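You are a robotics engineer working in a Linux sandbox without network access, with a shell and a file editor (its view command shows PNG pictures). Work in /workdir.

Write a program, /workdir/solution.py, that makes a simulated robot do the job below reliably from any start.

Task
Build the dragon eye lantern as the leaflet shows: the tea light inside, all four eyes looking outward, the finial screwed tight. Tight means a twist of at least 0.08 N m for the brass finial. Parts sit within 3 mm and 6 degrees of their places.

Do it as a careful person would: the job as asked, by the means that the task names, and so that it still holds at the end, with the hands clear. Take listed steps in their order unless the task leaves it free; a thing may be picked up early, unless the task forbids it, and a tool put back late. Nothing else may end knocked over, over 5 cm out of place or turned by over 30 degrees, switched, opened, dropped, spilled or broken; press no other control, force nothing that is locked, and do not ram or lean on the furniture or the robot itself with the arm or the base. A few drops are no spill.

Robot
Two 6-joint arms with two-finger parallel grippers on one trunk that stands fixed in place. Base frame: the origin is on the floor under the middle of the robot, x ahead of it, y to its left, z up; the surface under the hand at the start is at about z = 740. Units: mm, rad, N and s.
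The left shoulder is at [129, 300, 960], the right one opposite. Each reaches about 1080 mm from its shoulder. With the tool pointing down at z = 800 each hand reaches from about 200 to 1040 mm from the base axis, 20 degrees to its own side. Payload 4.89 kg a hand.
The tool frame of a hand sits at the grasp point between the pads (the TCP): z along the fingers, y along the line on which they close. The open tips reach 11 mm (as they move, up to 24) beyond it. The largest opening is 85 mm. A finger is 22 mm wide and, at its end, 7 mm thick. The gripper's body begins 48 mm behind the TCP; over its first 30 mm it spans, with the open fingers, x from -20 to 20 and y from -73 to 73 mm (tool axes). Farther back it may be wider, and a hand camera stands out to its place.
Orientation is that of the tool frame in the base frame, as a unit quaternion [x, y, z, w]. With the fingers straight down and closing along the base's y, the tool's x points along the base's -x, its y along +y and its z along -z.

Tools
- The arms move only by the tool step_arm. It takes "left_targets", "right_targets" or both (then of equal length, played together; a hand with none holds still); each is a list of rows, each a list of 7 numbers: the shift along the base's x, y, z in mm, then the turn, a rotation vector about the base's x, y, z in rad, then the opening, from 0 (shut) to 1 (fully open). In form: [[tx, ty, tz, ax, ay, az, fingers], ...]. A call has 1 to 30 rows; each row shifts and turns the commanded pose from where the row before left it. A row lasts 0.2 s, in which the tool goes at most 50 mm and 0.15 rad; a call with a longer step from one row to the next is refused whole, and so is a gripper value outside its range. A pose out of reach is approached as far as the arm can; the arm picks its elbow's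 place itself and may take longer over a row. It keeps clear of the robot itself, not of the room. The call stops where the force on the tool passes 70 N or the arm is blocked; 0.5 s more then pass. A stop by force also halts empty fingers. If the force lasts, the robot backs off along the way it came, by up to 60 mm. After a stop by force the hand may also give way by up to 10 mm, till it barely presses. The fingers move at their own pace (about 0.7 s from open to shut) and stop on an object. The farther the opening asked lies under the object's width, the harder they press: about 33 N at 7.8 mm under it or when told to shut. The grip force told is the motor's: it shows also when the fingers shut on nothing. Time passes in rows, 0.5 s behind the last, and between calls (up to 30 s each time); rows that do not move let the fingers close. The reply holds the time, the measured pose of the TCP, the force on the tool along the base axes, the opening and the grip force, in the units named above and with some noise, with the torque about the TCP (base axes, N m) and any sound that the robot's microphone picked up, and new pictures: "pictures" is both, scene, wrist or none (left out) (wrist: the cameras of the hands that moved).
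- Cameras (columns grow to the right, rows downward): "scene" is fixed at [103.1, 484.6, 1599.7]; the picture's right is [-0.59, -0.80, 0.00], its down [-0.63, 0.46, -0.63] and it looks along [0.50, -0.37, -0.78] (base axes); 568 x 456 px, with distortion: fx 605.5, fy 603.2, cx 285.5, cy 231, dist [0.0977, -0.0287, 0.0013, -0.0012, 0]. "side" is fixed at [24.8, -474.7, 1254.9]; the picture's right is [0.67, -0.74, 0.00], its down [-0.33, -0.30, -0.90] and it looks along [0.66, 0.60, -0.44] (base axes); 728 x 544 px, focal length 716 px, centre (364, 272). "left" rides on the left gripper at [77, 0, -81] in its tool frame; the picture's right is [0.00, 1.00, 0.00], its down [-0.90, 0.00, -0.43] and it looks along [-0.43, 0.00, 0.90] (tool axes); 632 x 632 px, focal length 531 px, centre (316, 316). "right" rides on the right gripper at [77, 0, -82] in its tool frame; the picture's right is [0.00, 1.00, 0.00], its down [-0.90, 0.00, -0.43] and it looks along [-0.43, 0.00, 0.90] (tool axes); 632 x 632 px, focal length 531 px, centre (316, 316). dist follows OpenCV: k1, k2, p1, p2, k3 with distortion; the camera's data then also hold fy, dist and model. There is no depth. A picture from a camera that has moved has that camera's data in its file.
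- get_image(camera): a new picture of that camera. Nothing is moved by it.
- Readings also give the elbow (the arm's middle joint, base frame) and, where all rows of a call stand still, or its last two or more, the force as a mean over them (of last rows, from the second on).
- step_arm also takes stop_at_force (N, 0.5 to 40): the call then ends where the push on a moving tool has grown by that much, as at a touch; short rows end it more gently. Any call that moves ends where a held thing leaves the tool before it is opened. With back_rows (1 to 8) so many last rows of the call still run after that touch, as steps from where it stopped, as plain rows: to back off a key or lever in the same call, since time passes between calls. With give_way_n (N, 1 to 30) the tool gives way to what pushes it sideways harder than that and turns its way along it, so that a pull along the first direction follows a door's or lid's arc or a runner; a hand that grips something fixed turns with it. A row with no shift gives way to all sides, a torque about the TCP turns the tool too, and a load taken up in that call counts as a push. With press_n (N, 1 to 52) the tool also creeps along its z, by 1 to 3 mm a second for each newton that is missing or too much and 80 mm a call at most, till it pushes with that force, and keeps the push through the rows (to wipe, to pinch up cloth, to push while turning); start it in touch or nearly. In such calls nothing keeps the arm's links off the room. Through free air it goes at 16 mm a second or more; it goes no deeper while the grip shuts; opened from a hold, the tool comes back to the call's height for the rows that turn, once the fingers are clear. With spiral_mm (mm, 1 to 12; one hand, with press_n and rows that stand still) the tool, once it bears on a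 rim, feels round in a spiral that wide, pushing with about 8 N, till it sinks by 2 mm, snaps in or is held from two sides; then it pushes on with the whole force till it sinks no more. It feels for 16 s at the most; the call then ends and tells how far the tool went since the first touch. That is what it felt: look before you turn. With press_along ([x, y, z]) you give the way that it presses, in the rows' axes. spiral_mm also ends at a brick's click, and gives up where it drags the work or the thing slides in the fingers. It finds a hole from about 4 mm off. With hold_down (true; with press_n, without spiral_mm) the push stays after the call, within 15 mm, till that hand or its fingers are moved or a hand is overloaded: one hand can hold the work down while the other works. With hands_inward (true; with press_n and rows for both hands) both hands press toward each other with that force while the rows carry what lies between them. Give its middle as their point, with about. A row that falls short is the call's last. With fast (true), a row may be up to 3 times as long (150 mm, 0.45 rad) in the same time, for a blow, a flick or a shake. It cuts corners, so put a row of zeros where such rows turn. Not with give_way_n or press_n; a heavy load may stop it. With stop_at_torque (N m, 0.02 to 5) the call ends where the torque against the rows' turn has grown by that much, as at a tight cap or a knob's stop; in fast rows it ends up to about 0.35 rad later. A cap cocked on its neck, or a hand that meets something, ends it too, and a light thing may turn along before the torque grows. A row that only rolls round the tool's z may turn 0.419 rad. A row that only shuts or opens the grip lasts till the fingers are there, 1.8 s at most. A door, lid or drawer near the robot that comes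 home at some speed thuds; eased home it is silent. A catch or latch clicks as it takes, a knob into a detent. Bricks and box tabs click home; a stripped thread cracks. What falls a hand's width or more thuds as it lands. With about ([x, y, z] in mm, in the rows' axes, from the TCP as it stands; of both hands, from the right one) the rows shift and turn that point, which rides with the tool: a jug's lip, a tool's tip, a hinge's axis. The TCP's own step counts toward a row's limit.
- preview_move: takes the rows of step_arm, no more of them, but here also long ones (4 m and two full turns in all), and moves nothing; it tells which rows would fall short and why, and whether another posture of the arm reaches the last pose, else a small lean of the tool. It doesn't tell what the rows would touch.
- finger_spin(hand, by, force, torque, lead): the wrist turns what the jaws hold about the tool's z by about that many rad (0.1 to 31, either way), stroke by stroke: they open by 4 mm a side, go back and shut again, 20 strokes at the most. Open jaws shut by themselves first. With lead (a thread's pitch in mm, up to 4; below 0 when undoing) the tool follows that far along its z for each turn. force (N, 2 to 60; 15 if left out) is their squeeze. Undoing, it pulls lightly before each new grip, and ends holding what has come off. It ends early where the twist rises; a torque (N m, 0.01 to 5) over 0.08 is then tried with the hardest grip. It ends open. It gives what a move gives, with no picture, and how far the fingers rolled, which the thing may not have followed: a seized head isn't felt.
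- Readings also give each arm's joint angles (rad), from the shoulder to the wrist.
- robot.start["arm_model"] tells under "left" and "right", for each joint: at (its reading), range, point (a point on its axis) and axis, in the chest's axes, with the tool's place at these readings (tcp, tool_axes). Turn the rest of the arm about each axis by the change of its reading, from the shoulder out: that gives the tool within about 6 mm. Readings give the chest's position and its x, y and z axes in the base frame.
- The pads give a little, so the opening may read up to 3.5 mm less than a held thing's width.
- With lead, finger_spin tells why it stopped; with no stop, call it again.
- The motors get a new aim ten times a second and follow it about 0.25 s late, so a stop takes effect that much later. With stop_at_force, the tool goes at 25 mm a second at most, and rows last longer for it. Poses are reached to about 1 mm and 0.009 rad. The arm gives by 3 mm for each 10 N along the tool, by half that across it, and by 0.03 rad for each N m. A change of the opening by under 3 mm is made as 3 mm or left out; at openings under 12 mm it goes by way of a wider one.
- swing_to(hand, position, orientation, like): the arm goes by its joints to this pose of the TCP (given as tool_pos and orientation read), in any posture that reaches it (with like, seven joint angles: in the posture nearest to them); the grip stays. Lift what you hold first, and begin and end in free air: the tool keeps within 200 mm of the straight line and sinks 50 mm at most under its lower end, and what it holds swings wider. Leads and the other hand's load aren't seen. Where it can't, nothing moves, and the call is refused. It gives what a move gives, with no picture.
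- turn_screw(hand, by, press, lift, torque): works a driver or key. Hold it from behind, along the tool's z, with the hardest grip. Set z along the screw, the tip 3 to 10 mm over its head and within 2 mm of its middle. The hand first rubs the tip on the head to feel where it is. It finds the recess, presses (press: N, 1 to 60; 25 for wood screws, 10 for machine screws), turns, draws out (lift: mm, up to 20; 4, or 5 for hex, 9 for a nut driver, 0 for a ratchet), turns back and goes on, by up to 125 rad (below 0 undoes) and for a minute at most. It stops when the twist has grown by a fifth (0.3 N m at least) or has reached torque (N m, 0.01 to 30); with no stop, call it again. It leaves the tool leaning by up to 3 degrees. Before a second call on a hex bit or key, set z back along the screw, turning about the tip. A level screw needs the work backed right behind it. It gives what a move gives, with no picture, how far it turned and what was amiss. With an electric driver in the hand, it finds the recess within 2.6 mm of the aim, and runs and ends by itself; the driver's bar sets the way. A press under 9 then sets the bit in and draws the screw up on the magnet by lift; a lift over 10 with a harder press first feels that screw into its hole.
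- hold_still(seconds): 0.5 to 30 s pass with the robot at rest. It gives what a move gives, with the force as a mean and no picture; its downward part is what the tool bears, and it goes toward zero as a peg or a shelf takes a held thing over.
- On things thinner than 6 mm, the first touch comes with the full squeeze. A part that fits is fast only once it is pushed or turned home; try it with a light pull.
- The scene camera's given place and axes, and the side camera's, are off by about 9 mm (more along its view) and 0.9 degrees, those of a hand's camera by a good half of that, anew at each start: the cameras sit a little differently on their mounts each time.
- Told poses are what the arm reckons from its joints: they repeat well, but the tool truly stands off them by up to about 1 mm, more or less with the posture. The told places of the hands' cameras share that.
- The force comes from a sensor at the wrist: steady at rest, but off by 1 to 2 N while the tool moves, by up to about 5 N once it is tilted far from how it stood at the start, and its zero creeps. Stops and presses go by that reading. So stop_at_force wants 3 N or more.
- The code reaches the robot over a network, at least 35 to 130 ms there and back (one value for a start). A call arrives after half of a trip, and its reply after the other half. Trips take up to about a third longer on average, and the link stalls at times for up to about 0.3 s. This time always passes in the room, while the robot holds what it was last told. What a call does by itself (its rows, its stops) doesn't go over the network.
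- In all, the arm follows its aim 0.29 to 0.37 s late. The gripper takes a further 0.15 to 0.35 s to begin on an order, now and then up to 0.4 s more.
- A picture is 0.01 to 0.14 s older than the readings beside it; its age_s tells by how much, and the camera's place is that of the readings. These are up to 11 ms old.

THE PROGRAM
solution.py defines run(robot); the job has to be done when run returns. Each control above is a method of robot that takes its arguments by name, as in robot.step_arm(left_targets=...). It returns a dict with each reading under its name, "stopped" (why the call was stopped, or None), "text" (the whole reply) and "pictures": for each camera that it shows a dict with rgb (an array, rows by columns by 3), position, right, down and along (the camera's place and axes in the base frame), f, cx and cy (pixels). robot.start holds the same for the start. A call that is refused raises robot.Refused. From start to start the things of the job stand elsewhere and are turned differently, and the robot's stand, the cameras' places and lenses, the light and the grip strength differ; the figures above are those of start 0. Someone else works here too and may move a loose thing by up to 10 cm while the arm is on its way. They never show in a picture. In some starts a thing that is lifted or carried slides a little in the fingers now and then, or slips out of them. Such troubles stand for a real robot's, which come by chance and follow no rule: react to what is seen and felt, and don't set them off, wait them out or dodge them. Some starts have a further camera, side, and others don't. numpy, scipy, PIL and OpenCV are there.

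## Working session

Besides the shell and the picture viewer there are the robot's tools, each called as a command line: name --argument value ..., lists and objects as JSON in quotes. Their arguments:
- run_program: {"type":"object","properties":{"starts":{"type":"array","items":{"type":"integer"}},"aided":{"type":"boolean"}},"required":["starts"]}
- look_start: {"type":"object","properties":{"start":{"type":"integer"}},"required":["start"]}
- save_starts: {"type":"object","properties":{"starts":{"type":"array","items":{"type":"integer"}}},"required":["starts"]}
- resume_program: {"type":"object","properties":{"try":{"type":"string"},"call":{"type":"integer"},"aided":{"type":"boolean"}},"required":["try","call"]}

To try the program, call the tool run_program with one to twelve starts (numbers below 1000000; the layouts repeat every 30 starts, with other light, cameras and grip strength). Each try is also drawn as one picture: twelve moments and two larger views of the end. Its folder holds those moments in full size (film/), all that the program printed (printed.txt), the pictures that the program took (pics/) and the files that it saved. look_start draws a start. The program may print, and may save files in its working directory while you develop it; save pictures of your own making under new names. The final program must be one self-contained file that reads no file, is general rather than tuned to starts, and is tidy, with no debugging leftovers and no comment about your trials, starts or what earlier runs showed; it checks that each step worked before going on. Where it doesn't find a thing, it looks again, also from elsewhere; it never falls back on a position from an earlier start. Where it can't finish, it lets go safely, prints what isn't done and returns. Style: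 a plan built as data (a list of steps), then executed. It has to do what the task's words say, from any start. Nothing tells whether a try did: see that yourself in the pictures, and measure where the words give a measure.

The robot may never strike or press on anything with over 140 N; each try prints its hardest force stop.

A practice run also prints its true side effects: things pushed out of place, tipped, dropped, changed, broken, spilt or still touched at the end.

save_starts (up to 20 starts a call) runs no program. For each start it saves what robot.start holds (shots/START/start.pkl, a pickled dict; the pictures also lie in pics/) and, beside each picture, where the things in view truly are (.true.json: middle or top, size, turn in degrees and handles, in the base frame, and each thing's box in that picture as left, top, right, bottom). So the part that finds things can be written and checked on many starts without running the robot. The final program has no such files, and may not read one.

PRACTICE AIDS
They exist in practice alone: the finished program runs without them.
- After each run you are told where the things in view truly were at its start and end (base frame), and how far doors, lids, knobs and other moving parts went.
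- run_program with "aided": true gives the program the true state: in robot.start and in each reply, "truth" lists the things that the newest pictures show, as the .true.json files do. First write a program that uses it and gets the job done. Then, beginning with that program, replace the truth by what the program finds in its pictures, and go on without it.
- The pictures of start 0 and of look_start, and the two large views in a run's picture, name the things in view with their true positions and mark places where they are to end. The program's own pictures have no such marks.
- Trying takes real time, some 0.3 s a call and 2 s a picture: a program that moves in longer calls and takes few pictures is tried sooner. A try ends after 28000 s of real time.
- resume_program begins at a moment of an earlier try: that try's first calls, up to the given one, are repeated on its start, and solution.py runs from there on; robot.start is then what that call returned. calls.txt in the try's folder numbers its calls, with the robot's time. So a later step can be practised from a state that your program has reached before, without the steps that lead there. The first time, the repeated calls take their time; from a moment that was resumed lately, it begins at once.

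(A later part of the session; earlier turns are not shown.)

View /workdir/runs/066_start174/film.png

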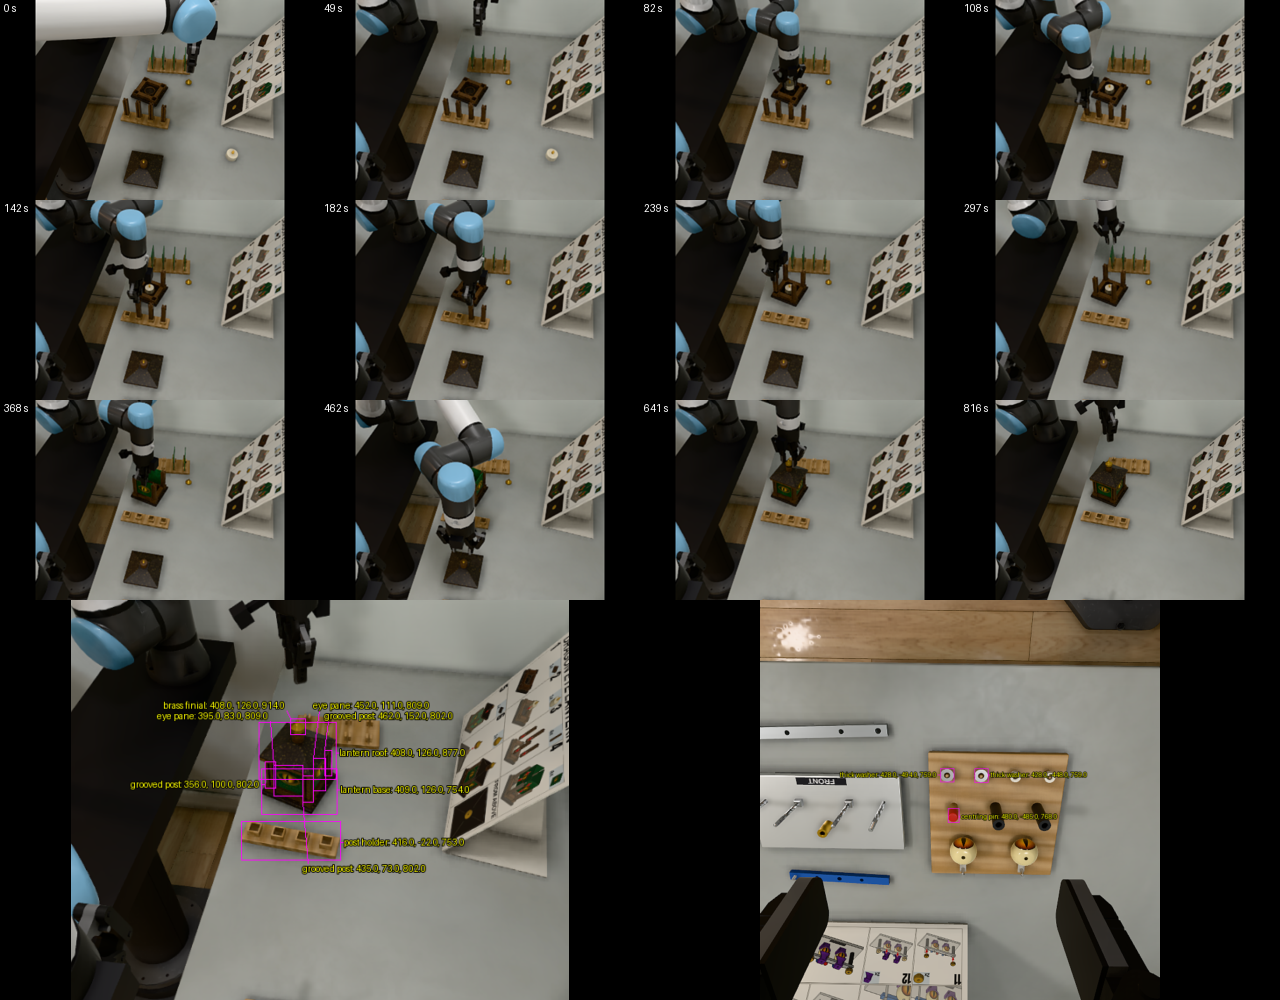

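run_program --starts '[176,177,178,179,180,181,182,183,184]'

```text
start 176: the program ran to its end; ended at 795 s after 364 calls; force stops 0; side effects: none; picture: runs/067_start176/film.png
truly, at the start (base frame, mm): lantern base middle [608.0, 153.0, 754.0], turned 112.0 degrees; electric tea light middle [434.0, -34.0, 761.0], turned -112.0 degrees; grooved post middle [556.0, -96.0, 802.0], turned -53.0 degrees; eye pane middle [536.0, 314.0, 793.0], turned -75.0 degrees; grooved post middle [594.0, -67.0, 802.0], turned -53.0 degrees; eye pane middle [584.0, 326.0, 793.0], turned -75.0 degrees; grooved post middle [633.0, -38.0, 802.0], turned -53.0 degrees; eye pane middle [632.0, 339.0, 793.0], turned -75.0 degrees; grooved post middle [671.0, -9.0, 802.0], turned -53.0 degrees; eye pane middle [681.0, 351.0, 793.0], turned -75.0 degrees; lantern roof middle [446.0, -236.0, 772.0], turned 77.0 degrees; brass finial middle [523.0, 453.0, 755.0], turned -40.0 degrees; post holder middle [614.0, -52.0, 753.0], turned -53.0 degrees; pane holder middle [614.0, 334.0, 753.0], turned -75.0 degrees; spacer pillar middle [530.0, -365.0, 776.0], turned -90.0 degrees; nylon bush middle [478.0, -356.0, 761.0], turned -90.0 degrees
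truly, at the end (base frame, mm): lantern base middle [608.0, 153.0, 754.0], turned 111.0 degrees; electric tea light middle [608.0, 154.0, 773.0], turned -102.0 degrees; grooved post middle [632.0, 208.0, 802.0], turned -69.0 degrees; eye pane middle [624.0, 111.0, 809.0], turned 21.0 degrees; grooved post middle [553.0, 177.0, 802.0], turned -69.0 degrees; eye pane middle [591.0, 196.0, 809.0], turned -159.0 degrees; grooved post middle [662.0, 129.0, 802.0], turned -68.0 degrees; eye pane middle [565.0, 137.0, 809.0], turned -69.0 degrees; grooved post middle [584.0, 99.0, 802.0], turned 21.0 degrees; eye pane middle [651.0, 170.0, 809.0], turned 111.0 degrees; lantern roof middle [607.0, 153.0, 877.0], turned 111.0 degrees; brass finial middle [607.0, 153.0, 914.0], turned -65.0 degrees; leaflet middle [876.0, 210.0, 873.0], turned -92.0 degrees; pane holder middle [614.0, 334.0, 753.0], turned -75.0 degrees; thick washer middle [478.0, -494.0, 759.0], turned -90.0 degrees; post holder middle [614.0, -52.0, 753.0], turned -53.0 degrees
The lantern is built; the finial took a twist of 0.19 N m.

start 177: the program ran to its end; ended at 804 s after 385 calls; force stops 0; side effects: none; picture: runs/067_start177/film.png
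truly, at the start (base frame, mm): lantern base middle [453.0, 152.0, 754.0], turned -48.0 degrees; electric tea light middle [429.0, -102.0, 761.0], turned -72.0 degrees; grooved post middle [399.0, 20.0, 802.0], turned -91.0 degrees; eye pane middle [433.0, 350.0, 793.0], turned -92.0 degrees; grooved post middle [447.0, 19.0, 802.0], turned -91.0 degrees; eye pane middle [483.0, 349.0, 793.0], turned -92.0 degrees; grooved post middle [495.0, 19.0, 802.0], turned -91.0 degrees; eye pane middle [533.0, 347.0, 793.0], turned -92.0 degrees; grooved post middle [543.0, 18.0, 802.0], turned -91.0 degrees; eye pane middle [583.0, 346.0, 793.0], turned -92.0 degrees; lantern roof middle [729.0, -134.0, 772.0], turned -84.0 degrees; brass finial middle [595.0, 163.0, 755.0], turned 43.0 degrees; post holder middle [471.0, 19.0, 753.0], turned -91.0 degrees; pane holder middle [514.0, 348.0, 753.0], turned -92.0 degrees; leaflet middle [828.0, 228.0, 873.0], turned -80.0 degrees; spacer pillar middle [480.0, -365.0, 776.0], turned -90.0 degrees
truly, at the end (base frame, mm): lantern base middle [453.0, 152.0, 754.0], turned -48.0 degrees; electric tea light middle [453.0, 152.0, 773.0], turned -30.0 degrees; grooved post middle [394.0, 156.0, 802.0], turned -138.0 degrees; eye pane middle [487.0, 183.0, 809.0], turned 132.0 degrees; grooved post middle [450.0, 93.0, 802.0], turned -138.0 degrees; eye pane middle [419.0, 122.0, 809.0], turned -48.0 degrees; grooved post middle [512.0, 149.0, 802.0], turned -138.0 degrees; eye pane middle [423.0, 187.0, 809.0], turned -138.0 degrees; grooved post middle [456.0, 212.0, 802.0], turned -138.0 degrees; eye pane middle [483.0, 118.0, 809.0], turned 42.0 degrees; lantern roof middle [453.0, 153.0, 877.0], turned -139.0 degrees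; brass finial middle [453.0, 153.0, 914.0], turned -21.0 degrees; post holder middle [471.0, 19.0, 753.0], turned -91.0 degrees; thick washer middle [428.0, -494.0, 759.0], turned -90.0 degrees; centring pin middle [480.0, -485.0, 768.0], turned -90.0 degrees; thick washer middle [428.0, -448.0, 759.0], turned -90.0 degrees
The lantern is built; the finial took a twist of 0.17 N m.

start 178: the program ran to its end; ended at 838 s after 447 calls; force stops 0; side effects: none; picture: runs/067_start178/film.png
truly, at the start (base frame, mm): lantern base middle [377.0, 143.0, 754.0], turned -15.0 degrees; electric tea light middle [634.0, 43.0, 761.0], turned -66.0 degrees; grooved post middle [459.0, -32.0, 802.0], turned -90.0 degrees; eye pane middle [348.0, 318.0, 793.0], turned -101.0 degrees; grooved post middle [507.0, -32.0, 802.0], turned -90.0 degrees; eye pane middle [397.0, 309.0, 793.0], turned -101.0 degrees; grooved post middle [555.0, -32.0, 802.0], turned -90.0 degrees; eye pane middle [446.0, 299.0, 793.0], turned -101.0 degrees; grooved post middle [603.0, -32.0, 802.0], turned -90.0 degrees; eye pane middle [495.0, 290.0, 793.0], turned -101.0 degrees; lantern roof middle [509.0, -200.0, 772.0], turned 174.0 degrees; brass finial middle [610.0, 122.0, 755.0], turned 158.0 degrees; post holder middle [531.0, -32.0, 753.0], turned -90.0 degrees; pane holder middle [427.0, 303.0, 753.0], turned -101.0 degrees; leaflet middle [843.0, 147.0, 873.0], turned -92.0 degrees
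truly, at the end (base frame, mm): lantern base middle [377.0, 143.0, 754.0], turned -15.0 degrees; electric tea light middle [377.0, 143.0, 773.0], turned -54.0 degrees; grooved post middle [429.0, 173.0, 802.0], turned -106.0 degrees; eye pane middle [390.0, 187.0, 809.0], turned 165.0 degrees; grooved post middle [348.0, 195.0, 802.0], turned -106.0 degrees; eye pane middle [365.0, 99.0, 809.0], turned -15.0 degrees; grooved post middle [407.0, 92.0, 802.0], turned -106.0 degrees; eye pane middle [422.0, 131.0, 809.0], turned 74.0 degrees; grooved post middle [326.0, 114.0, 802.0], turned -106.0 degrees; eye pane middle [333.0, 156.0, 809.0], turned -106.0 degrees; lantern roof middle [377.0, 143.0, 877.0], turned 164.0 degrees; brass finial middle [377.0, 143.0, 914.0], turned 151.0 degrees; pane holder middle [426.0, 303.0, 753.0], turned -100.0 degrees; thick washer middle [428.0, -494.0, 759.0], turned -90.0 degrees; centring pin middle [480.0, -485.0, 768.0], turned -90.0 degrees; thick washer middle [428.0, -448.0, 759.0], turned -90.0 degrees
The lantern is built; the finial took a twist of 0.20 N m.

start 179: the program ran to its end; ended at 808 s after 368 calls; force stops 0; side effects: none; picture: runs/067_start179/film.png
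truly, at the start (base frame, mm): lantern base middle [590.0, 260.0, 754.0], turned 79.0 degrees; electric tea light middle [567.0, 148.0, 761.0], turned -159.0 degrees; grooved post middle [498.0, 77.0, 802.0], turned -95.0 degrees; eye pane middle [509.0, 442.0, 793.0], turned -98.0 degrees; grooved post middle [546.0, 74.0, 802.0], turned -95.0 degrees; eye pane middle [558.0, 435.0, 793.0], turned -98.0 degrees; grooved post middle [593.0, 70.0, 802.0], turned -95.0 degrees; eye pane middle [608.0, 428.0, 793.0], turned -98.0 degrees; grooved post middle [641.0, 66.0, 802.0], turned -95.0 degrees; eye pane middle [657.0, 421.0, 793.0], turned -98.0 degrees; lantern roof middle [693.0, -54.0, 772.0], turned -97.0 degrees; brass finial middle [437.0, 367.0, 755.0], turned -144.0 degrees; post holder middle [569.0, 72.0, 753.0], turned -95.0 degrees; pane holder middle [588.0, 431.0, 753.0], turned -98.0 degrees; spacer pillar middle [580.0, -265.0, 776.0], turned -90.0 degrees; nylon bush middle [528.0, -256.0, 761.0], turned -90.0 degrees
truly, at the end (base frame, mm): lantern base middle [590.0, 260.0, 754.0], turned 75.0 degrees; electric tea light middle [590.0, 260.0, 773.0], turned -59.0 degrees; grooved post middle [620.0, 209.0, 802.0], turned -105.0 degrees; eye pane middle [602.0, 304.0, 809.0], turned 165.0 degrees; grooved post middle [538.0, 231.0, 802.0], turned -105.0 degrees; eye pane middle [579.0, 216.0, 809.0], turned -15.0 degrees; grooved post middle [641.0, 290.0, 802.0], turned -104.0 degrees; eye pane middle [546.0, 272.0, 809.0], turned -105.0 degrees; grooved post middle [560.0, 312.0, 802.0], turned -105.0 degrees; eye pane middle [634.0, 248.0, 809.0], turned 75.0 degrees; lantern roof middle [590.0, 259.0, 877.0], turned -105.0 degrees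; brass finial middle [590.0, 259.0, 914.0], turned -150.0 degrees; pane holder middle [588.0, 431.0, 753.0], turned -98.0 degrees; post holder middle [569.0, 72.0, 753.0], turned -95.0 degrees; leaflet middle [879.0, 302.0, 873.0], turned -105.0 degrees; bridge bar middle [475.0, -570.0, 744.0], turned -88.0 degrees
The lantern is built; the finial took a twist of 0.21 N m.

start 180: the program ran to its end; ended at 830 s after 397 calls; force stops 0; side effects: none; picture: runs/067_start180/film.png
truly, at the start (base frame, mm): lantern base middle [653.0, 230.0, 754.0], turned -180.0 degrees; electric tea light middle [467.0, -157.0, 761.0], turned -5.0 degrees; grooved post middle [457.0, 61.0, 802.0], turned -85.0 degrees; eye pane middle [529.0, 386.0, 793.0], turned -87.0 degrees; grooved post middle [505.0, 65.0, 802.0], turned -85.0 degrees; eye pane middle [579.0, 388.0, 793.0], turned -87.0 degrees; grooved post middle [553.0, 69.0, 802.0], turned -85.0 degrees; eye pane middle [629.0, 390.0, 793.0], turned -87.0 degrees; grooved post middle [600.0, 74.0, 802.0], turned -85.0 degrees; eye pane middle [679.0, 392.0, 793.0], turned -87.0 degrees; lantern roof middle [607.0, -147.0, 772.0], turned 51.0 degrees; brass finial middle [511.0, 210.0, 755.0], turned 28.0 degrees; pane holder middle [610.0, 389.0, 753.0], turned -87.0 degrees; post holder middle [529.0, 67.0, 753.0], turned -85.0 degrees; leaflet middle [858.0, 178.0, 873.0], turned -86.0 degrees; spacer pillar middle [580.0, -315.0, 776.0], turned -90.0 degrees
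truly, at the end (base frame, mm): lantern base middle [653.0, 230.0, 754.0], turned 179.0 degrees; electric tea light middle [653.0, 230.0, 773.0], turned -12.0 degrees; grooved post middle [696.0, 270.0, 802.0], turned -91.0 degrees; eye pane middle [655.0, 275.0, 809.0], turned 178.0 degrees; grooved post middle [612.0, 272.0, 802.0], turned -92.0 degrees; eye pane middle [652.0, 184.0, 809.0], turned -1.0 degrees; grooved post middle [694.0, 186.0, 802.0], turned -91.0 degrees; eye pane middle [699.0, 228.0, 809.0], turned 88.0 degrees; grooved post middle [610.0, 188.0, 802.0], turned -91.0 degrees; eye pane middle [607.0, 231.0, 809.0], turned -92.0 degrees; lantern roof middle [653.0, 229.0, 877.0], turned 88.0 degrees; brass finial middle [653.0, 229.0, 914.0], turned 32.0 degrees; leaflet middle [858.0, 178.0, 873.0], turned -86.0 degrees; pane holder middle [609.0, 389.0, 753.0], turned -87.0 degrees; post holder middle [529.0, 67.0, 753.0], turned -85.0 degrees; thick washer middle [528.0, -444.0, 759.0], turned -90.0 degrees
Trouble: the finial was moved.
The lantern is built; the finial took a twist of 0.23 N m.

start 181: the program ran to its end; ended at 810 s after 414 calls; force stops 0; side effects: none; picture: runs/067_start181/film.png
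truly, at the start (base frame, mm): lantern base middle [580.0, 144.0, 754.0], turned -27.0 degrees; electric tea light middle [509.0, -61.0, 761.0], turned 27.0 degrees; grooved post middle [586.0, -13.0, 802.0], turned -85.0 degrees; eye pane middle [514.0, 324.0, 793.0], turned -87.0 degrees; grooved post middle [633.0, -9.0, 802.0], turned -85.0 degrees; eye pane middle [563.0, 326.0, 793.0], turned -87.0 degrees; grooved post middle [681.0, -5.0, 802.0], turned -85.0 degrees; eye pane middle [613.0, 329.0, 793.0], turned -87.0 degrees; grooved post middle [729.0, 0.0, 802.0], turned -85.0 degrees; eye pane middle [663.0, 331.0, 793.0], turned -87.0 degrees; lantern roof middle [603.0, -173.0, 772.0], turned -95.0 degrees; brass finial middle [719.0, 139.0, 755.0], turned -41.0 degrees; post holder middle [657.0, -7.0, 753.0], turned -85.0 degrees; pane holder middle [594.0, 328.0, 753.0], turned -87.0 degrees; nylon bush middle [578.0, -356.0, 761.0], turned -90.0 degrees; spacer pillar middle [630.0, -365.0, 776.0], turned -90.0 degrees
truly, at the end (base frame, mm): lantern base middle [580.0, 144.0, 754.0], turned -27.0 degrees; electric tea light middle [580.0, 144.0, 773.0], turned 58.0 degrees; grooved post middle [598.0, 88.0, 802.0], turned -117.0 degrees; eye pane middle [559.0, 103.0, 809.0], turned -27.0 degrees; grooved post middle [523.0, 126.0, 802.0], turned -117.0 degrees; eye pane middle [600.0, 185.0, 809.0], turned 153.0 degrees; grooved post middle [636.0, 163.0, 802.0], turned -117.0 degrees; eye pane middle [539.0, 165.0, 809.0], turned -117.0 degrees; grooved post middle [561.0, 201.0, 802.0], turned -117.0 degrees; eye pane middle [621.0, 123.0, 809.0], turned 63.0 degrees; lantern roof middle [579.0, 144.0, 877.0], turned -116.0 degrees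; brass finial middle [579.0, 144.0, 914.0], turned 10.0 degrees; post holder middle [657.0, -7.0, 753.0], turned -85.0 degrees; pane holder middle [593.0, 328.0, 753.0], turned -87.0 degrees; thick washer middle [578.0, -494.0, 759.0], turned -90.0 degrees; thick washer middle [578.0, -448.0, 759.0], turned -90.0 degrees
The lantern is built; the finial took a twist of 0.18 N m.

start 182: the program ran to its end; ended at 749 s after 372 calls; force stops 0; side effects: none; picture: runs/067_start182/film.png
truly, at the start (base frame, mm): lantern base middle [643.0, 141.0, 754.0], turned 105.0 degrees; electric tea light middle [463.0, 102.0, 761.0], turned -141.0 degrees; grooved post middle [471.0, 5.0, 802.0], turned -88.0 degrees; eye pane middle [465.0, 335.0, 793.0], turned -97.0 degrees; grooved post middle [519.0, 6.0, 802.0], turned -88.0 degrees; eye pane middle [514.0, 329.0, 793.0], turned -97.0 degrees; grooved post middle [567.0, 8.0, 802.0], turned -88.0 degrees; eye pane middle [564.0, 323.0, 793.0], turned -97.0 degrees; grooved post middle [615.0, 10.0, 802.0], turned -88.0 degrees; eye pane middle [613.0, 316.0, 793.0], turned -97.0 degrees; lantern roof middle [550.0, -172.0, 772.0], turned -84.0 degrees; brass finial middle [749.0, 293.0, 755.0], turned 67.0 degrees; post holder middle [543.0, 7.0, 753.0], turned -88.0 degrees; spacer pillar middle [580.0, -365.0, 776.0], turned -90.0 degrees; pane holder middle [545.0, 325.0, 753.0], turned -97.0 degrees; nylon bush middle [528.0, -356.0, 761.0], turned -90.0 degrees
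truly, at the end (base frame, mm): lantern base middle [643.0, 141.0, 754.0], turned 104.0 degrees; electric tea light middle [643.0, 141.0, 773.0], turned -141.0 degrees; grooved post middle [673.0, 192.0, 802.0], turned -76.0 degrees; eye pane middle [632.0, 185.0, 809.0], turned -166.0 degrees; grooved post middle [592.0, 171.0, 802.0], turned -76.0 degrees; eye pane middle [654.0, 96.0, 809.0], turned 14.0 degrees; grooved post middle [694.0, 110.0, 802.0], turned -76.0 degrees; eye pane middle [687.0, 152.0, 809.0], turned 104.0 degrees; grooved post middle [613.0, 90.0, 802.0], turned -76.0 degrees; eye pane middle [599.0, 130.0, 809.0], turned -76.0 degrees; lantern roof middle [643.0, 140.0, 876.0], turned 14.0 degrees; brass finial middle [643.0, 140.0, 914.0], turned 49.0 degrees; post holder middle [543.0, 7.0, 753.0], turned -88.0 degrees; pane holder middle [544.0, 325.0, 753.0], turned -97.0 degrees; leaflet middle [936.0, 34.0, 873.0], turned -81.0 degrees; thick washer middle [528.0, -494.0, 759.0], turned -90.0 degrees
The lantern is built; the finial took a twist of 0.19 N m.

start 183: the program ran to its end; ended at 819 s after 422 calls; force stops 0; side effects: none; picture: runs/067_start183/film.png
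truly, at the start (base frame, mm): lantern base middle [595.0, 206.0, 754.0], turned 68.0 degrees; electric tea light middle [774.0, 55.0, 761.0], turned 93.0 degrees; grooved post middle [548.0, 9.0, 802.0], turned -86.0 degrees; eye pane middle [541.0, 363.0, 793.0], turned -93.0 degrees; grooved post middle [596.0, 13.0, 802.0], turned -86.0 degrees; eye pane middle [591.0, 360.0, 793.0], turned -93.0 degrees; grooved post middle [644.0, 16.0, 802.0], turned -86.0 degrees; eye pane middle [641.0, 357.0, 793.0], turned -93.0 degrees; grooved post middle [692.0, 19.0, 802.0], turned -86.0 degrees; eye pane middle [691.0, 354.0, 793.0], turned -93.0 degrees; lantern roof middle [608.0, -148.0, 772.0], turned -155.0 degrees; brass finial middle [684.0, 475.0, 755.0], turned 95.0 degrees; post holder middle [620.0, 14.0, 753.0], turned -86.0 degrees; pane holder middle [621.0, 358.0, 753.0], turned -93.0 degrees; spacer pillar middle [580.0, -315.0, 776.0], turned -90.0 degrees; nylon bush middle [528.0, -306.0, 761.0], turned -90.0 degrees
truly, at the end (base frame, mm): lantern base middle [595.0, 206.0, 754.0], turned 68.0 degrees; electric tea light middle [595.0, 206.0, 773.0], turned 140.0 degrees; grooved post middle [618.0, 151.0, 802.0], turned -112.0 degrees; eye pane middle [612.0, 248.0, 809.0], turned 158.0 degrees; grooved post middle [540.0, 183.0, 802.0], turned -112.0 degrees; eye pane middle [578.0, 164.0, 809.0], turned -22.0 degrees; grooved post middle [650.0, 229.0, 802.0], turned -112.0 degrees; eye pane middle [552.0, 223.0, 809.0], turned -112.0 degrees; grooved post middle [571.0, 261.0, 802.0], turned -112.0 degrees; eye pane middle [637.0, 188.0, 809.0], turned 68.0 degrees; lantern roof middle [595.0, 206.0, 877.0], turned -113.0 degrees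; brass finial middle [595.0, 206.0, 914.0], turned 71.0 degrees; pane holder middle [621.0, 358.0, 753.0], turned -93.0 degrees; post holder middle [620.0, 14.0, 753.0], turned -86.0 degrees; thick washer middle [528.0, -444.0, 759.0], turned -90.0 degrees; thick washer middle [528.0, -398.0, 759.0], turned -90.0 degrees
The lantern is built; the finial took a twist of 0.20 N m.

start 184: the program ran to its end; ended at 755 s after 348 calls; force stops 0; side effects: none; picture: runs/067_start184/film.png
truly, at the start (base frame, mm): lantern base middle [545.0, 150.0, 754.0], turned 172.0 degrees; electric tea light middle [525.0, -131.0, 761.0], turned 26.0 degrees; grooved post middle [465.0, 3.0, 802.0], turned -82.0 degrees; eye pane middle [442.0, 315.0, 793.0], turned -87.0 degrees; grooved post middle [513.0, 10.0, 802.0], turned -82.0 degrees; eye pane middle [492.0, 318.0, 793.0], turned -87.0 degrees; grooved post middle [560.0, 17.0, 802.0], turned -82.0 degrees; eye pane middle [542.0, 321.0, 793.0], turned -87.0 degrees; grooved post middle [608.0, 24.0, 802.0], turned -82.0 degrees; eye pane middle [591.0, 324.0, 793.0], turned -87.0 degrees; lantern roof middle [660.0, -142.0, 772.0], turned -36.0 degrees; brass finial middle [480.0, 469.0, 755.0], turned -161.0 degrees; post holder middle [536.0, 13.0, 753.0], turned -82.0 degrees; pane holder middle [522.0, 320.0, 753.0], turned -87.0 degrees; leaflet middle [853.0, 181.0, 873.0], turned -92.0 degrees; spacer pillar middle [530.0, -315.0, 776.0], turned -90.0 degrees
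truly, at the end (base frame, mm): lantern base middle [545.0, 150.0, 754.0], turned 172.0 degrees; electric tea light middle [545.0, 150.0, 773.0], turned 24.0 degrees; grooved post middle [592.0, 186.0, 802.0], turned -98.0 degrees; eye pane middle [552.0, 195.0, 809.0], turned 172.0 degrees; grooved post middle [509.0, 198.0, 802.0], turned -98.0 degrees; eye pane middle [539.0, 105.0, 809.0], turned -8.0 degrees; grooved post middle [498.0, 114.0, 802.0], turned -98.0 degrees; eye pane middle [590.0, 144.0, 809.0], turned 82.0 degrees; grooved post middle [581.0, 103.0, 802.0], turned -97.0 degrees; eye pane middle [500.0, 157.0, 810.0], turned -98.0 degrees; lantern roof middle [546.0, 150.0, 877.0], turned -8.0 degrees; brass finial middle [546.0, 150.0, 914.0], turned 146.0 degrees; post holder middle [536.0, 13.0, 753.0], turned -82.0 degrees; pane holder middle [522.0, 320.0, 753.0], turned -87.0 degrees; thick washer middle [478.0, -444.0, 759.0], turned -90.0 degrees; thick washer middle [478.0, -398.0, 759.0], turned -90.0 degrees
The lantern is built; the finial took a twist of 0.22 N m.
```

run_program --starts '[185,186,187,188,189,190,191,192,193]'

```text
start 185: the program ran to its end; ended at 876 s after 432 calls; force stops 0; side effects: none; picture: runs/068_start185/film.png
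truly, at the start (base frame, mm): lantern base middle [532.0, 196.0, 754.0], turned -173.0 degrees; electric tea light middle [681.0, 69.0, 761.0], turned 97.0 degrees; grooved post middle [461.0, 5.0, 802.0], turned -79.0 degrees; eye pane middle [495.0, 437.0, 793.0], turned -114.0 degrees; grooved post middle [508.0, 14.0, 802.0], turned -79.0 degrees; eye pane middle [540.0, 417.0, 793.0], turned -114.0 degrees; grooved post middle [555.0, 23.0, 802.0], turned -79.0 degrees; eye pane middle [586.0, 396.0, 793.0], turned -114.0 degrees; grooved post middle [602.0, 32.0, 802.0], turned -79.0 degrees; eye pane middle [632.0, 376.0, 793.0], turned -114.0 degrees; lantern roof middle [649.0, -165.0, 772.0], turned 68.0 degrees; brass finial middle [429.0, 199.0, 755.0], turned 0.0 degrees; post holder middle [531.0, 19.0, 753.0], turned -79.0 degrees; pane holder middle [568.0, 404.0, 753.0], turned -114.0 degrees
truly, at the end (base frame, mm): lantern base middle [532.0, 196.0, 754.0], turned -173.0 degrees; electric tea light middle [532.0, 197.0, 773.0], turned 83.0 degrees; grooved post middle [569.0, 243.0, 802.0], turned -83.0 degrees; eye pane middle [527.0, 242.0, 809.0], turned -174.0 degrees; grooved post middle [486.0, 233.0, 802.0], turned -84.0 degrees; eye pane middle [578.0, 202.0, 809.0], turned 96.0 degrees; grooved post middle [579.0, 160.0, 802.0], turned -84.0 degrees; eye pane middle [538.0, 151.0, 809.0], turned 7.0 degrees; grooved post middle [496.0, 150.0, 802.0], turned -83.0 degrees; eye pane middle [487.0, 192.0, 809.0], turned -84.0 degrees; lantern roof middle [532.0, 196.0, 877.0], turned 96.0 degrees; brass finial middle [532.0, 196.0, 914.0], turned 32.0 degrees; post holder middle [531.0, 19.0, 753.0], turned -79.0 degrees; thick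 washer middle [478.0, -444.0, 759.0], turned -90.0 degrees; pane holder middle [568.0, 404.0, 753.0], turned -114.0 degrees; thick washer middle [478.0, -398.0, 759.0], turned -90.0 degrees
The lantern is built; the finial took a twist of 0.19 N m.

start 186: the program ran to its end; ended at 829 s after 414 calls; force stops 0; side effects: none; picture: runs/068_start186/film.png
truly, at the start (base frame, mm): lantern base middle [554.0, 111.0, 754.0], turned 159.0 degrees; electric tea light middle [482.0, -194.0, 761.0], turned -114.0 degrees; grooved post middle [511.0, -45.0, 802.0], turned -85.0 degrees; eye pane middle [500.0, 279.0, 793.0], turned -67.0 degrees; grooved post middle [559.0, -41.0, 802.0], turned -85.0 degrees; eye pane middle [546.0, 299.0, 793.0], turned -67.0 degrees; grooved post middle [607.0, -36.0, 802.0], turned -85.0 degrees; eye pane middle [591.0, 319.0, 793.0], turned -67.0 degrees; grooved post middle [655.0, -32.0, 802.0], turned -85.0 degrees; eye pane middle [637.0, 339.0, 793.0], turned -67.0 degrees; lantern roof middle [621.0, -169.0, 772.0], turned 176.0 degrees; brass finial middle [498.0, 436.0, 755.0], turned 103.0 degrees; post holder middle [583.0, -38.0, 753.0], turned -85.0 degrees; pane holder middle [574.0, 311.0, 753.0], turned -67.0 degrees; leaflet middle [826.0, 90.0, 873.0], turned -95.0 degrees; spacer pillar middle [580.0, -365.0, 776.0], turned -90.0 degrees
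truly, at the end (base frame, mm): lantern base middle [554.0, 111.0, 754.0], turned 159.0 degrees; electric tea light middle [554.0, 112.0, 773.0], turned -51.0 degrees; grooved post middle [578.0, 57.0, 802.0], turned -110.0 degrees; eye pane middle [538.0, 68.0, 809.0], turned -21.0 degrees; grooved post middle [500.0, 87.0, 802.0], turned -111.0 degrees; eye pane middle [571.0, 154.0, 809.0], turned 159.0 degrees; grooved post middle [608.0, 136.0, 802.0], turned -111.0 degrees; eye pane middle [597.0, 95.0, 809.0], turned 69.0 degrees; grooved post middle [529.0, 166.0, 802.0], turned -111.0 degrees; eye pane middle [511.0, 127.0, 809.0], turned -111.0 degrees; lantern roof middle [554.0, 111.0, 877.0], turned 159.0 degrees; brass finial middle [554.0, 111.0, 914.0], turned 67.0 degrees; post holder middle [583.0, -38.0, 753.0], turned -85.0 degrees; leaflet middle [826.0, 90.0, 873.0], turned -95.0 degrees; pane holder middle [573.0, 311.0, 753.0], turned -66.0 degrees; thick washer middle [528.0, -494.0, 759.0], turned -90.0 degrees
The lantern is built; the finial took a twist of 0.18 N m.

start 187: the program ran to its end; ended at 827 s after 433 calls; force stops 0; side effects: none; picture: runs/068_start187/film.png
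truly, at the start (base frame, mm): lantern base middle [650.0, 119.0, 754.0], turned -122.0 degrees; electric tea light middle [698.0, -86.0, 761.0], turned 126.0 degrees; grooved post middle [481.0, -31.0, 802.0], turned -95.0 degrees; eye pane middle [556.0, 321.0, 793.0], turned -78.0 degrees; grooved post middle [529.0, -35.0, 802.0], turned -95.0 degrees; eye pane middle [605.0, 331.0, 793.0], turned -78.0 degrees; grooved post middle [576.0, -39.0, 802.0], turned -95.0 degrees; eye pane middle [654.0, 342.0, 793.0], turned -78.0 degrees; grooved post middle [624.0, -43.0, 802.0], turned -95.0 degrees; eye pane middle [703.0, 352.0, 793.0], turned -78.0 degrees; lantern roof middle [638.0, -234.0, 772.0], turned -152.0 degrees; brass finial middle [504.0, 157.0, 755.0], turned -80.0 degrees; pane holder middle [635.0, 338.0, 753.0], turned -78.0 degrees; post holder middle [552.0, -37.0, 753.0], turned -95.0 degrees; spacer pillar middle [530.0, -365.0, 776.0], turned -90.0 degrees; nylon bush middle [478.0, -356.0, 761.0], turned -90.0 degrees
truly, at the end (base frame, mm): lantern base middle [650.0, 119.0, 754.0], turned -122.0 degrees; electric tea light middle [650.0, 120.0, 773.0], turned 130.0 degrees; grooved post middle [663.0, 61.0, 802.0], turned -122.0 degrees; eye pane middle [626.0, 80.0, 809.0], turned -32.0 degrees; grooved post middle [592.0, 106.0, 802.0], turned -122.0 degrees; eye pane middle [674.0, 158.0, 809.0], turned 148.0 degrees; grooved post middle [708.0, 133.0, 802.0], turned -122.0 degrees; eye pane middle [689.0, 95.0, 809.0], turned 58.0 degrees; grooved post middle [636.0, 177.0, 802.0], turned -122.0 degrees; eye pane middle [611.0, 144.0, 809.0], turned -122.0 degrees; lantern roof middle [650.0, 120.0, 876.0], turned -122.0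 degrees; brass finial middle [650.0, 120.0, 914.0], turned -80.0 degrees; leaflet middle [879.0, 120.0, 873.0], turned -86.0 degrees; post holder middle [552.0, -37.0, 753.0], turned -95.0 degrees; thick washer middle [478.0, -494.0, 759.0], turned -90.0 degrees; thick washer middle [478.0, -448.0, 759.0], turned -90.0 degrees
The lantern is built; the finial took a twist of 0.20 N m.

start 188: the program ran to its end; ended at 742 s after 362 calls; force stops 0; side effects: none; picture: runs/068_start188/film.png
truly, at the start (base frame, mm): lantern base middle [680.0, 147.0, 754.0], turned -73.0 degrees; electric tea light middle [518.0, 54.0, 761.0], turned -107.0 degrees; grooved post middle [589.0, 25.0, 802.0], turned -89.0 degrees; eye pane middle [502.0, 393.0, 793.0], turned -90.0 degrees; grooved post middle [637.0, 25.0, 802.0], turned -89.0 degrees; eye pane middle [552.0, 394.0, 793.0], turned -90.0 degrees; grooved post middle [685.0, 25.0, 802.0], turned -89.0 degrees; eye pane middle [602.0, 394.0, 793.0], turned -90.0 degrees; grooved post middle [733.0, 26.0, 802.0], turned -89.0 degrees; eye pane middle [652.0, 394.0, 793.0], turned -90.0 degrees; lantern roof middle [667.0, -139.0, 772.0], turned 180.0 degrees; brass finial middle [816.0, 274.0, 755.0], turned 110.0 degrees; post holder middle [661.0, 25.0, 753.0], turned -89.0 degrees; pane holder middle [583.0, 394.0, 753.0], turned -90.0 degrees; nylon bush middle [578.0, -306.0, 761.0], turned -90.0 degrees; spacer pillar middle [630.0, -315.0, 776.0], turned -90.0 degrees
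truly, at the end (base frame, mm): lantern base middle [680.0, 147.0, 754.0], turned -73.0 degrees; electric tea light middle [680.0, 146.0, 773.0], turned -161.0 degrees; grooved post middle [708.0, 199.0, 802.0], turned -73.0 degrees; eye pane middle [667.0, 190.0, 809.0], turned -163.0 degrees; grooved post middle [628.0, 174.0, 802.0], turned -73.0 degrees; eye pane middle [693.0, 103.0, 809.0], turned 17.0 degrees; grooved post middle [733.0, 119.0, 802.0], turned -73.0 degrees; eye pane middle [724.0, 160.0, 809.0], turned 107.0 degrees; grooved post middle [652.0, 94.0, 802.0], turned -73.0 degrees; eye pane middle [636.0, 133.0, 809.0], turned -73.0 degrees; lantern roof middle [680.0, 147.0, 877.0], turned -163.0 degrees; brass finial middle [680.0, 147.0, 914.0], turned 96.0 degrees; post holder middle [661.0, 25.0, 753.0], turned -89.0 degrees; leaflet middle [981.0, 124.0, 873.0], turned -87.0 degrees; pane holder middle [581.0, 394.0, 753.0], turned -90.0 degrees; thick washer middle [578.0, -444.0, 759.0], turned -90.0 degrees
The lantern is built; the finial took a twist of 0.20 N m.

start 189: the program ran to its end; ended at 743 s after 359 calls; force stops 0; side effects: none; picture: runs/068_start189/film.png
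truly, at the start (base frame, mm): lantern base middle [481.0, 170.0, 754.0], turned -66.0 degrees; electric tea light middle [452.0, 0.0, 761.0], turned -98.0 degrees; grooved post middle [528.0, 18.0, 802.0], turned -91.0 degrees; eye pane middle [503.0, 422.0, 793.0], turned -110.0 degrees; grooved post middle [576.0, 18.0, 802.0], turned -91.0 degrees; eye pane middle [550.0, 404.0, 793.0], turned -110.0 degrees; grooved post middle [624.0, 17.0, 802.0], turned -91.0 degrees; eye pane middle [596.0, 387.0, 793.0], turned -110.0 degrees; grooved post middle [672.0, 17.0, 802.0], turned -91.0 degrees; eye pane middle [643.0, 369.0, 793.0], turned -110.0 degrees; lantern roof middle [708.0, -144.0, 772.0], turned -33.0 degrees; brass finial middle [638.0, 255.0, 755.0], turned -45.0 degrees; pane holder middle [578.0, 394.0, 753.0], turned -110.0 degrees; post holder middle [600.0, 18.0, 753.0], turned -91.0 degrees; spacer pillar middle [530.0, -315.0, 776.0], turned -90.0 degrees; nylon bush middle [478.0, -306.0, 761.0], turned -90.0 degrees
truly, at the end (base frame, mm): lantern base middle [481.0, 170.0, 754.0], turned -66.0 degrees; electric tea light middle [481.0, 170.0, 773.0], turned -97.0 degrees; grooved post middle [502.0, 225.0, 802.0], turned -66.0 degrees; eye pane middle [463.0, 211.0, 809.0], turned -156.0 degrees; grooved post middle [425.0, 191.0, 802.0], turned -66.0 degrees; eye pane middle [523.0, 187.0, 809.0], turned 114.0 degrees; grooved post middle [536.0, 148.0, 802.0], turned -66.0 degrees; eye pane middle [499.0, 127.0, 809.0], turned 24.0 degrees; grooved post middle [460.0, 114.0, 802.0], turned -156.0 degrees; eye pane middle [439.0, 151.0, 809.0], turned -66.0 degrees; lantern roof middle [481.0, 169.0, 876.0], turned 24.0 degrees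; brass finial middle [481.0, 169.0, 914.0], turned -64.0 degrees; post holder middle [600.0, 18.0, 753.0], turned -91.0 degrees; thick washer middle [478.0, -444.0, 759.0], turned -90.0 degrees; thick washer middle [478.0, -398.0, 759.0], turned -90.0 degrees; centring pin middle [530.0, -435.0, 768.0], turned -90.0 degrees
The lantern is built; the finial took a twist of 0.22 N m.

start 190: the program ran to its end; ended at 745 s after 360 calls; force stops 0; side effects: none; picture: runs/068_start190/film.png
truly, at the start (base frame, mm): lantern base middle [613.0, 218.0, 754.0], turned -54.0 degrees; electric tea light middle [441.0, 83.0, 761.0], turned -114.0 degrees; grooved post middle [508.0, 86.0, 802.0], turned -93.0 degrees; eye pane middle [422.0, 399.0, 793.0], turned -82.0 degrees; grooved post middle [555.0, 84.0, 802.0], turned -93.0 degrees; eye pane middle [471.0, 406.0, 793.0], turned -82.0 degrees; grooved post middle [603.0, 81.0, 802.0], turned -93.0 degrees; eye pane middle [521.0, 413.0, 793.0], turned -82.0 degrees; grooved post middle [651.0, 79.0, 802.0], turned -93.0 degrees; eye pane middle [571.0, 420.0, 793.0], turned -82.0 degrees; lantern roof middle [588.0, -46.0, 772.0], turned 28.0 degrees; brass finial middle [460.0, 504.0, 755.0], turned -91.0 degrees; post holder middle [579.0, 83.0, 753.0], turned -93.0 degrees; spacer pillar middle [530.0, -265.0, 776.0], turned -90.0 degrees; puppet eyeball middle [607.0, -280.0, 767.0], turned -90.0 degrees; leaflet middle [842.0, 116.0, 873.0], turned -81.0 degrees
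truly, at the end (base frame, mm): lantern base middle [613.0, 218.0, 754.0], turned -55.0 degrees; electric tea light middle [612.0, 218.0, 773.0], turned -84.0 degrees; grooved post middle [623.0, 277.0, 802.0], turned -55.0 degrees; eye pane middle [586.0, 256.0, 809.0], turned -144.0 degrees; grooved post middle [603.0, 160.0, 802.0], turned -145.0 degrees; eye pane middle [651.0, 245.0, 809.0], turned 125.0 degrees; grooved post middle [554.0, 229.0, 802.0], turned -55.0 degrees; eye pane middle [576.0, 192.0, 809.0], turned -54.0 degrees; grooved post middle [672.0, 208.0, 802.0], turned -56.0 degrees; eye pane middle [639.0, 181.0, 809.0], turned 35.0 degrees; lantern roof middle [613.0, 219.0, 876.0], turned 125.0 degrees; brass finial middle [613.0, 219.0, 914.0], turned 179.0 degrees; post holder middle [579.0, 83.0, 753.0], turned -93.0 degrees; leaflet middle [842.0, 116.0, 873.0], turned -81.0 degrees; pane holder middle [501.0, 411.0, 753.0], turned -82.0 degrees; thick washer middle [478.0, -394.0, 759.0], turned -90.0 degrees
The lantern is built; the finial took a twist of 0.21 N m.

start 191: the program ran to its end; ended at 870 s after 432 calls; force stops 0; side effects: none; picture: runs/068_start191/film.png
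truly, at the start (base frame, mm): lantern base middle [648.0, 247.0, 754.0], turned 131.0 degrees; electric tea light middle [518.0, -122.0, 761.0], turned -38.0 degrees; grooved post middle [581.0, 53.0, 802.0], turned -104.0 degrees; eye pane middle [481.0, 428.0, 793.0], turned -85.0 degrees; grooved post middle [627.0, 42.0, 802.0], turned -104.0 degrees; eye pane middle [531.0, 432.0, 793.0], turned -85.0 degrees; grooved post middle [674.0, 30.0, 802.0], turned -104.0 degrees; eye pane middle [581.0, 436.0, 793.0], turned -85.0 degrees; grooved post middle [721.0, 19.0, 802.0], turned -104.0 degrees; eye pane middle [631.0, 440.0, 793.0], turned -85.0 degrees; lantern roof middle [629.0, -102.0, 772.0], turned -80.0 degrees; brass finial middle [801.0, 197.0, 755.0], turned -110.0 degrees; post holder middle [651.0, 36.0, 753.0], turned -104.0 degrees; pane holder middle [561.0, 434.0, 753.0], turned -85.0 degrees; nylon bush middle [578.0, -256.0, 761.0], turned -90.0 degrees; spacer pillar middle [630.0, -265.0, 776.0], turned -90.0 degrees
truly, at the end (base frame, mm): lantern base middle [649.0, 247.0, 754.0], turned 130.0 degrees; electric tea light middle [649.0, 247.0, 773.0], turned -31.0 degrees; grooved post middle [654.0, 306.0, 802.0], turned -50.0 degrees; eye pane middle [620.0, 282.0, 810.0], turned -140.0 degrees; grooved post middle [644.0, 188.0, 802.0], turned -140.0 degrees; eye pane middle [684.0, 276.0, 809.0], turned 130.0 degrees; grooved post middle [590.0, 252.0, 802.0], turned -50.0 degrees; eye pane middle [614.0, 217.0, 809.0], turned -50.0 degrees; grooved post middle [708.0, 242.0, 802.0], turned -50.0 degrees; eye pane middle [678.0, 212.0, 809.0], turned 40.0 degrees; lantern roof middle [649.0, 247.0, 877.0], turned -51.0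 degrees; brass finial middle [649.0, 247.0, 914.0], turned -142.0 degrees; pane holder middle [561.0, 434.0, 753.0], turned -85.0 degrees; post holder middle [651.0, 36.0, 753.0], turned -104.0 degrees; leaflet middle [958.0, 171.0, 873.0], turned -85.0 degrees; bridge bar middle [525.0, -570.0, 744.0], turned -88.0 degrees
The lantern is built; the finial took a twist of 0.24 N m.

start 192: the program ran to its end; ended at 851 s after 372 calls; force stops 0; side effects: none; picture: runs/068_start192/film.png
truly, at the start (base frame, mm): lantern base middle [677.0, 143.0, 754.0], turned -2.0 degrees; electric tea light middle [584.0, -56.0, 761.0], turned 14.0 degrees; grooved post middle [667.0, 26.0, 802.0], turned -121.0 degrees; eye pane middle [611.0, 305.0, 793.0], turned -83.0 degrees; grooved post middle [708.0, 1.0, 802.0], turned -121.0 degrees; eye pane middle [661.0, 311.0, 793.0], turned -83.0 degrees; grooved post middle [749.0, -24.0, 802.0], turned -121.0 degrees; eye pane middle [711.0, 318.0, 793.0], turned -83.0 degrees; grooved post middle [790.0, -49.0, 802.0], turned -121.0 degrees; eye pane middle [760.0, 324.0, 793.0], turned -83.0 degrees; lantern roof middle [784.0, -193.0, 772.0], turned 161.0 degrees; brass finial middle [831.0, 339.0, 755.0], turned 158.0 degrees; pane holder middle [691.0, 315.0, 753.0], turned -83.0 degrees; post holder middle [729.0, -11.0, 753.0], turned -121.0 degrees; nylon bush middle [628.0, -356.0, 761.0], turned -90.0 degrees; spacer pillar middle [680.0, -365.0, 776.0], turned -90.0 degrees
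truly, at the end (base frame, mm): lantern base middle [677.0, 143.0, 754.0], turned -2.0 degrees; electric tea light middle [677.0, 142.0, 773.0], turned 0.0 degrees; grooved post middle [721.0, 183.0, 802.0], turned -93.0 degrees; eye pane middle [676.0, 97.0, 809.0], turned -3.0 degrees; grooved post middle [637.0, 186.0, 802.0], turned -92.0 degrees; eye pane middle [680.0, 188.0, 809.0], turned 178.0 degrees; grooved post middle [717.0, 99.0, 802.0], turned -92.0 degrees; eye pane middle [631.0, 145.0, 809.0], turned -92.0 degrees; grooved post middle [633.0, 102.0, 802.0], turned -93.0 degrees; eye pane middle [723.0, 141.0, 809.0], turned 88.0 degrees; lantern roof middle [677.0, 143.0, 876.0], turned 178.0 degrees; brass finial middle [677.0, 143.0, 914.0], turned 128.0 degrees; post holder middle [729.0, -11.0, 753.0], turned -121.0 degrees; pane holder middle [692.0, 315.0, 753.0], turned -83.0 degrees; leaflet middle [1017.0, 134.0, 873.0], turned -106.0 degrees; thick washer middle [628.0, -494.0, 759.0], turned -90.0 degrees
The lantern is built; the finial took a twist of 0.18 N m.

start 193: the program ran to its end; ended at 828 s after 432 calls; force stops 0; side effects: none; picture: runs/068_start193/film.png
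truly, at the start (base frame, mm): lantern base middle [596.0, 119.0, 754.0], turned -84.0 degrees; electric tea light middle [572.0, -167.0, 761.0], turned 74.0 degrees; grooved post middle [581.0, -28.0, 802.0], turned -94.0 degrees; eye pane middle [557.0, 354.0, 793.0], turned -101.0 degrees; grooved post middle [629.0, -32.0, 802.0], turned -94.0 degrees; eye pane middle [607.0, 344.0, 793.0], turned -101.0 degrees; grooved post middle [677.0, -35.0, 802.0], turned -94.0 degrees; eye pane middle [656.0, 335.0, 793.0], turned -101.0 degrees; grooved post middle [725.0, -39.0, 802.0], turned -94.0 degrees; eye pane middle [705.0, 325.0, 793.0], turned -101.0 degrees; lantern roof middle [810.0, -167.0, 772.0], turned -1.0 degrees; brass finial middle [712.0, 197.0, 755.0], turned 105.0 degrees; post holder middle [653.0, -34.0, 753.0], turned -94.0 degrees; pane holder middle [637.0, 338.0, 753.0], turned -101.0 degrees; nylon bush middle [578.0, -356.0, 761.0], turned -90.0 degrees; spacer pillar middle [630.0, -365.0, 776.0], turned -90.0 degrees
truly, at the end (base frame, mm): lantern base middle [596.0, 118.0, 754.0], turned -84.0 degrees; electric tea light middle [596.0, 118.0, 773.0], turned 77.0 degrees; grooved post middle [634.0, 164.0, 802.0], turned -85.0 degrees; eye pane middle [592.0, 164.0, 809.0], turned -174.0 degrees; grooved post middle [550.0, 156.0, 802.0], turned -85.0 degrees; eye pane middle [600.0, 73.0, 809.0], turned 6.0 degrees; grooved post middle [642.0, 81.0, 802.0], turned -85.0 degrees; eye pane middle [642.0, 122.0, 809.0], turned 95.0 degrees; grooved post middle [558.0, 73.0, 802.0], turned -85.0 degrees; eye pane middle [551.0, 115.0, 810.0], turned -84.0 degrees; lantern roof middle [596.0, 118.0, 877.0], turned 4.0 degrees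; brass finial middle [596.0, 118.0, 914.0], turned 93.0 degrees; post holder middle [653.0, -34.0, 753.0], turned -94.0 degrees; leaflet middle [879.0, 194.0, 873.0], turned -94.0 degrees; pane holder middle [636.0, 338.0, 753.0], turned -101.0 degrees; thick washer middle [578.0, -494.0, 759.0], turned -90.0 degrees
The lantern is built; the finial took a twist of 0.20 N m.
```

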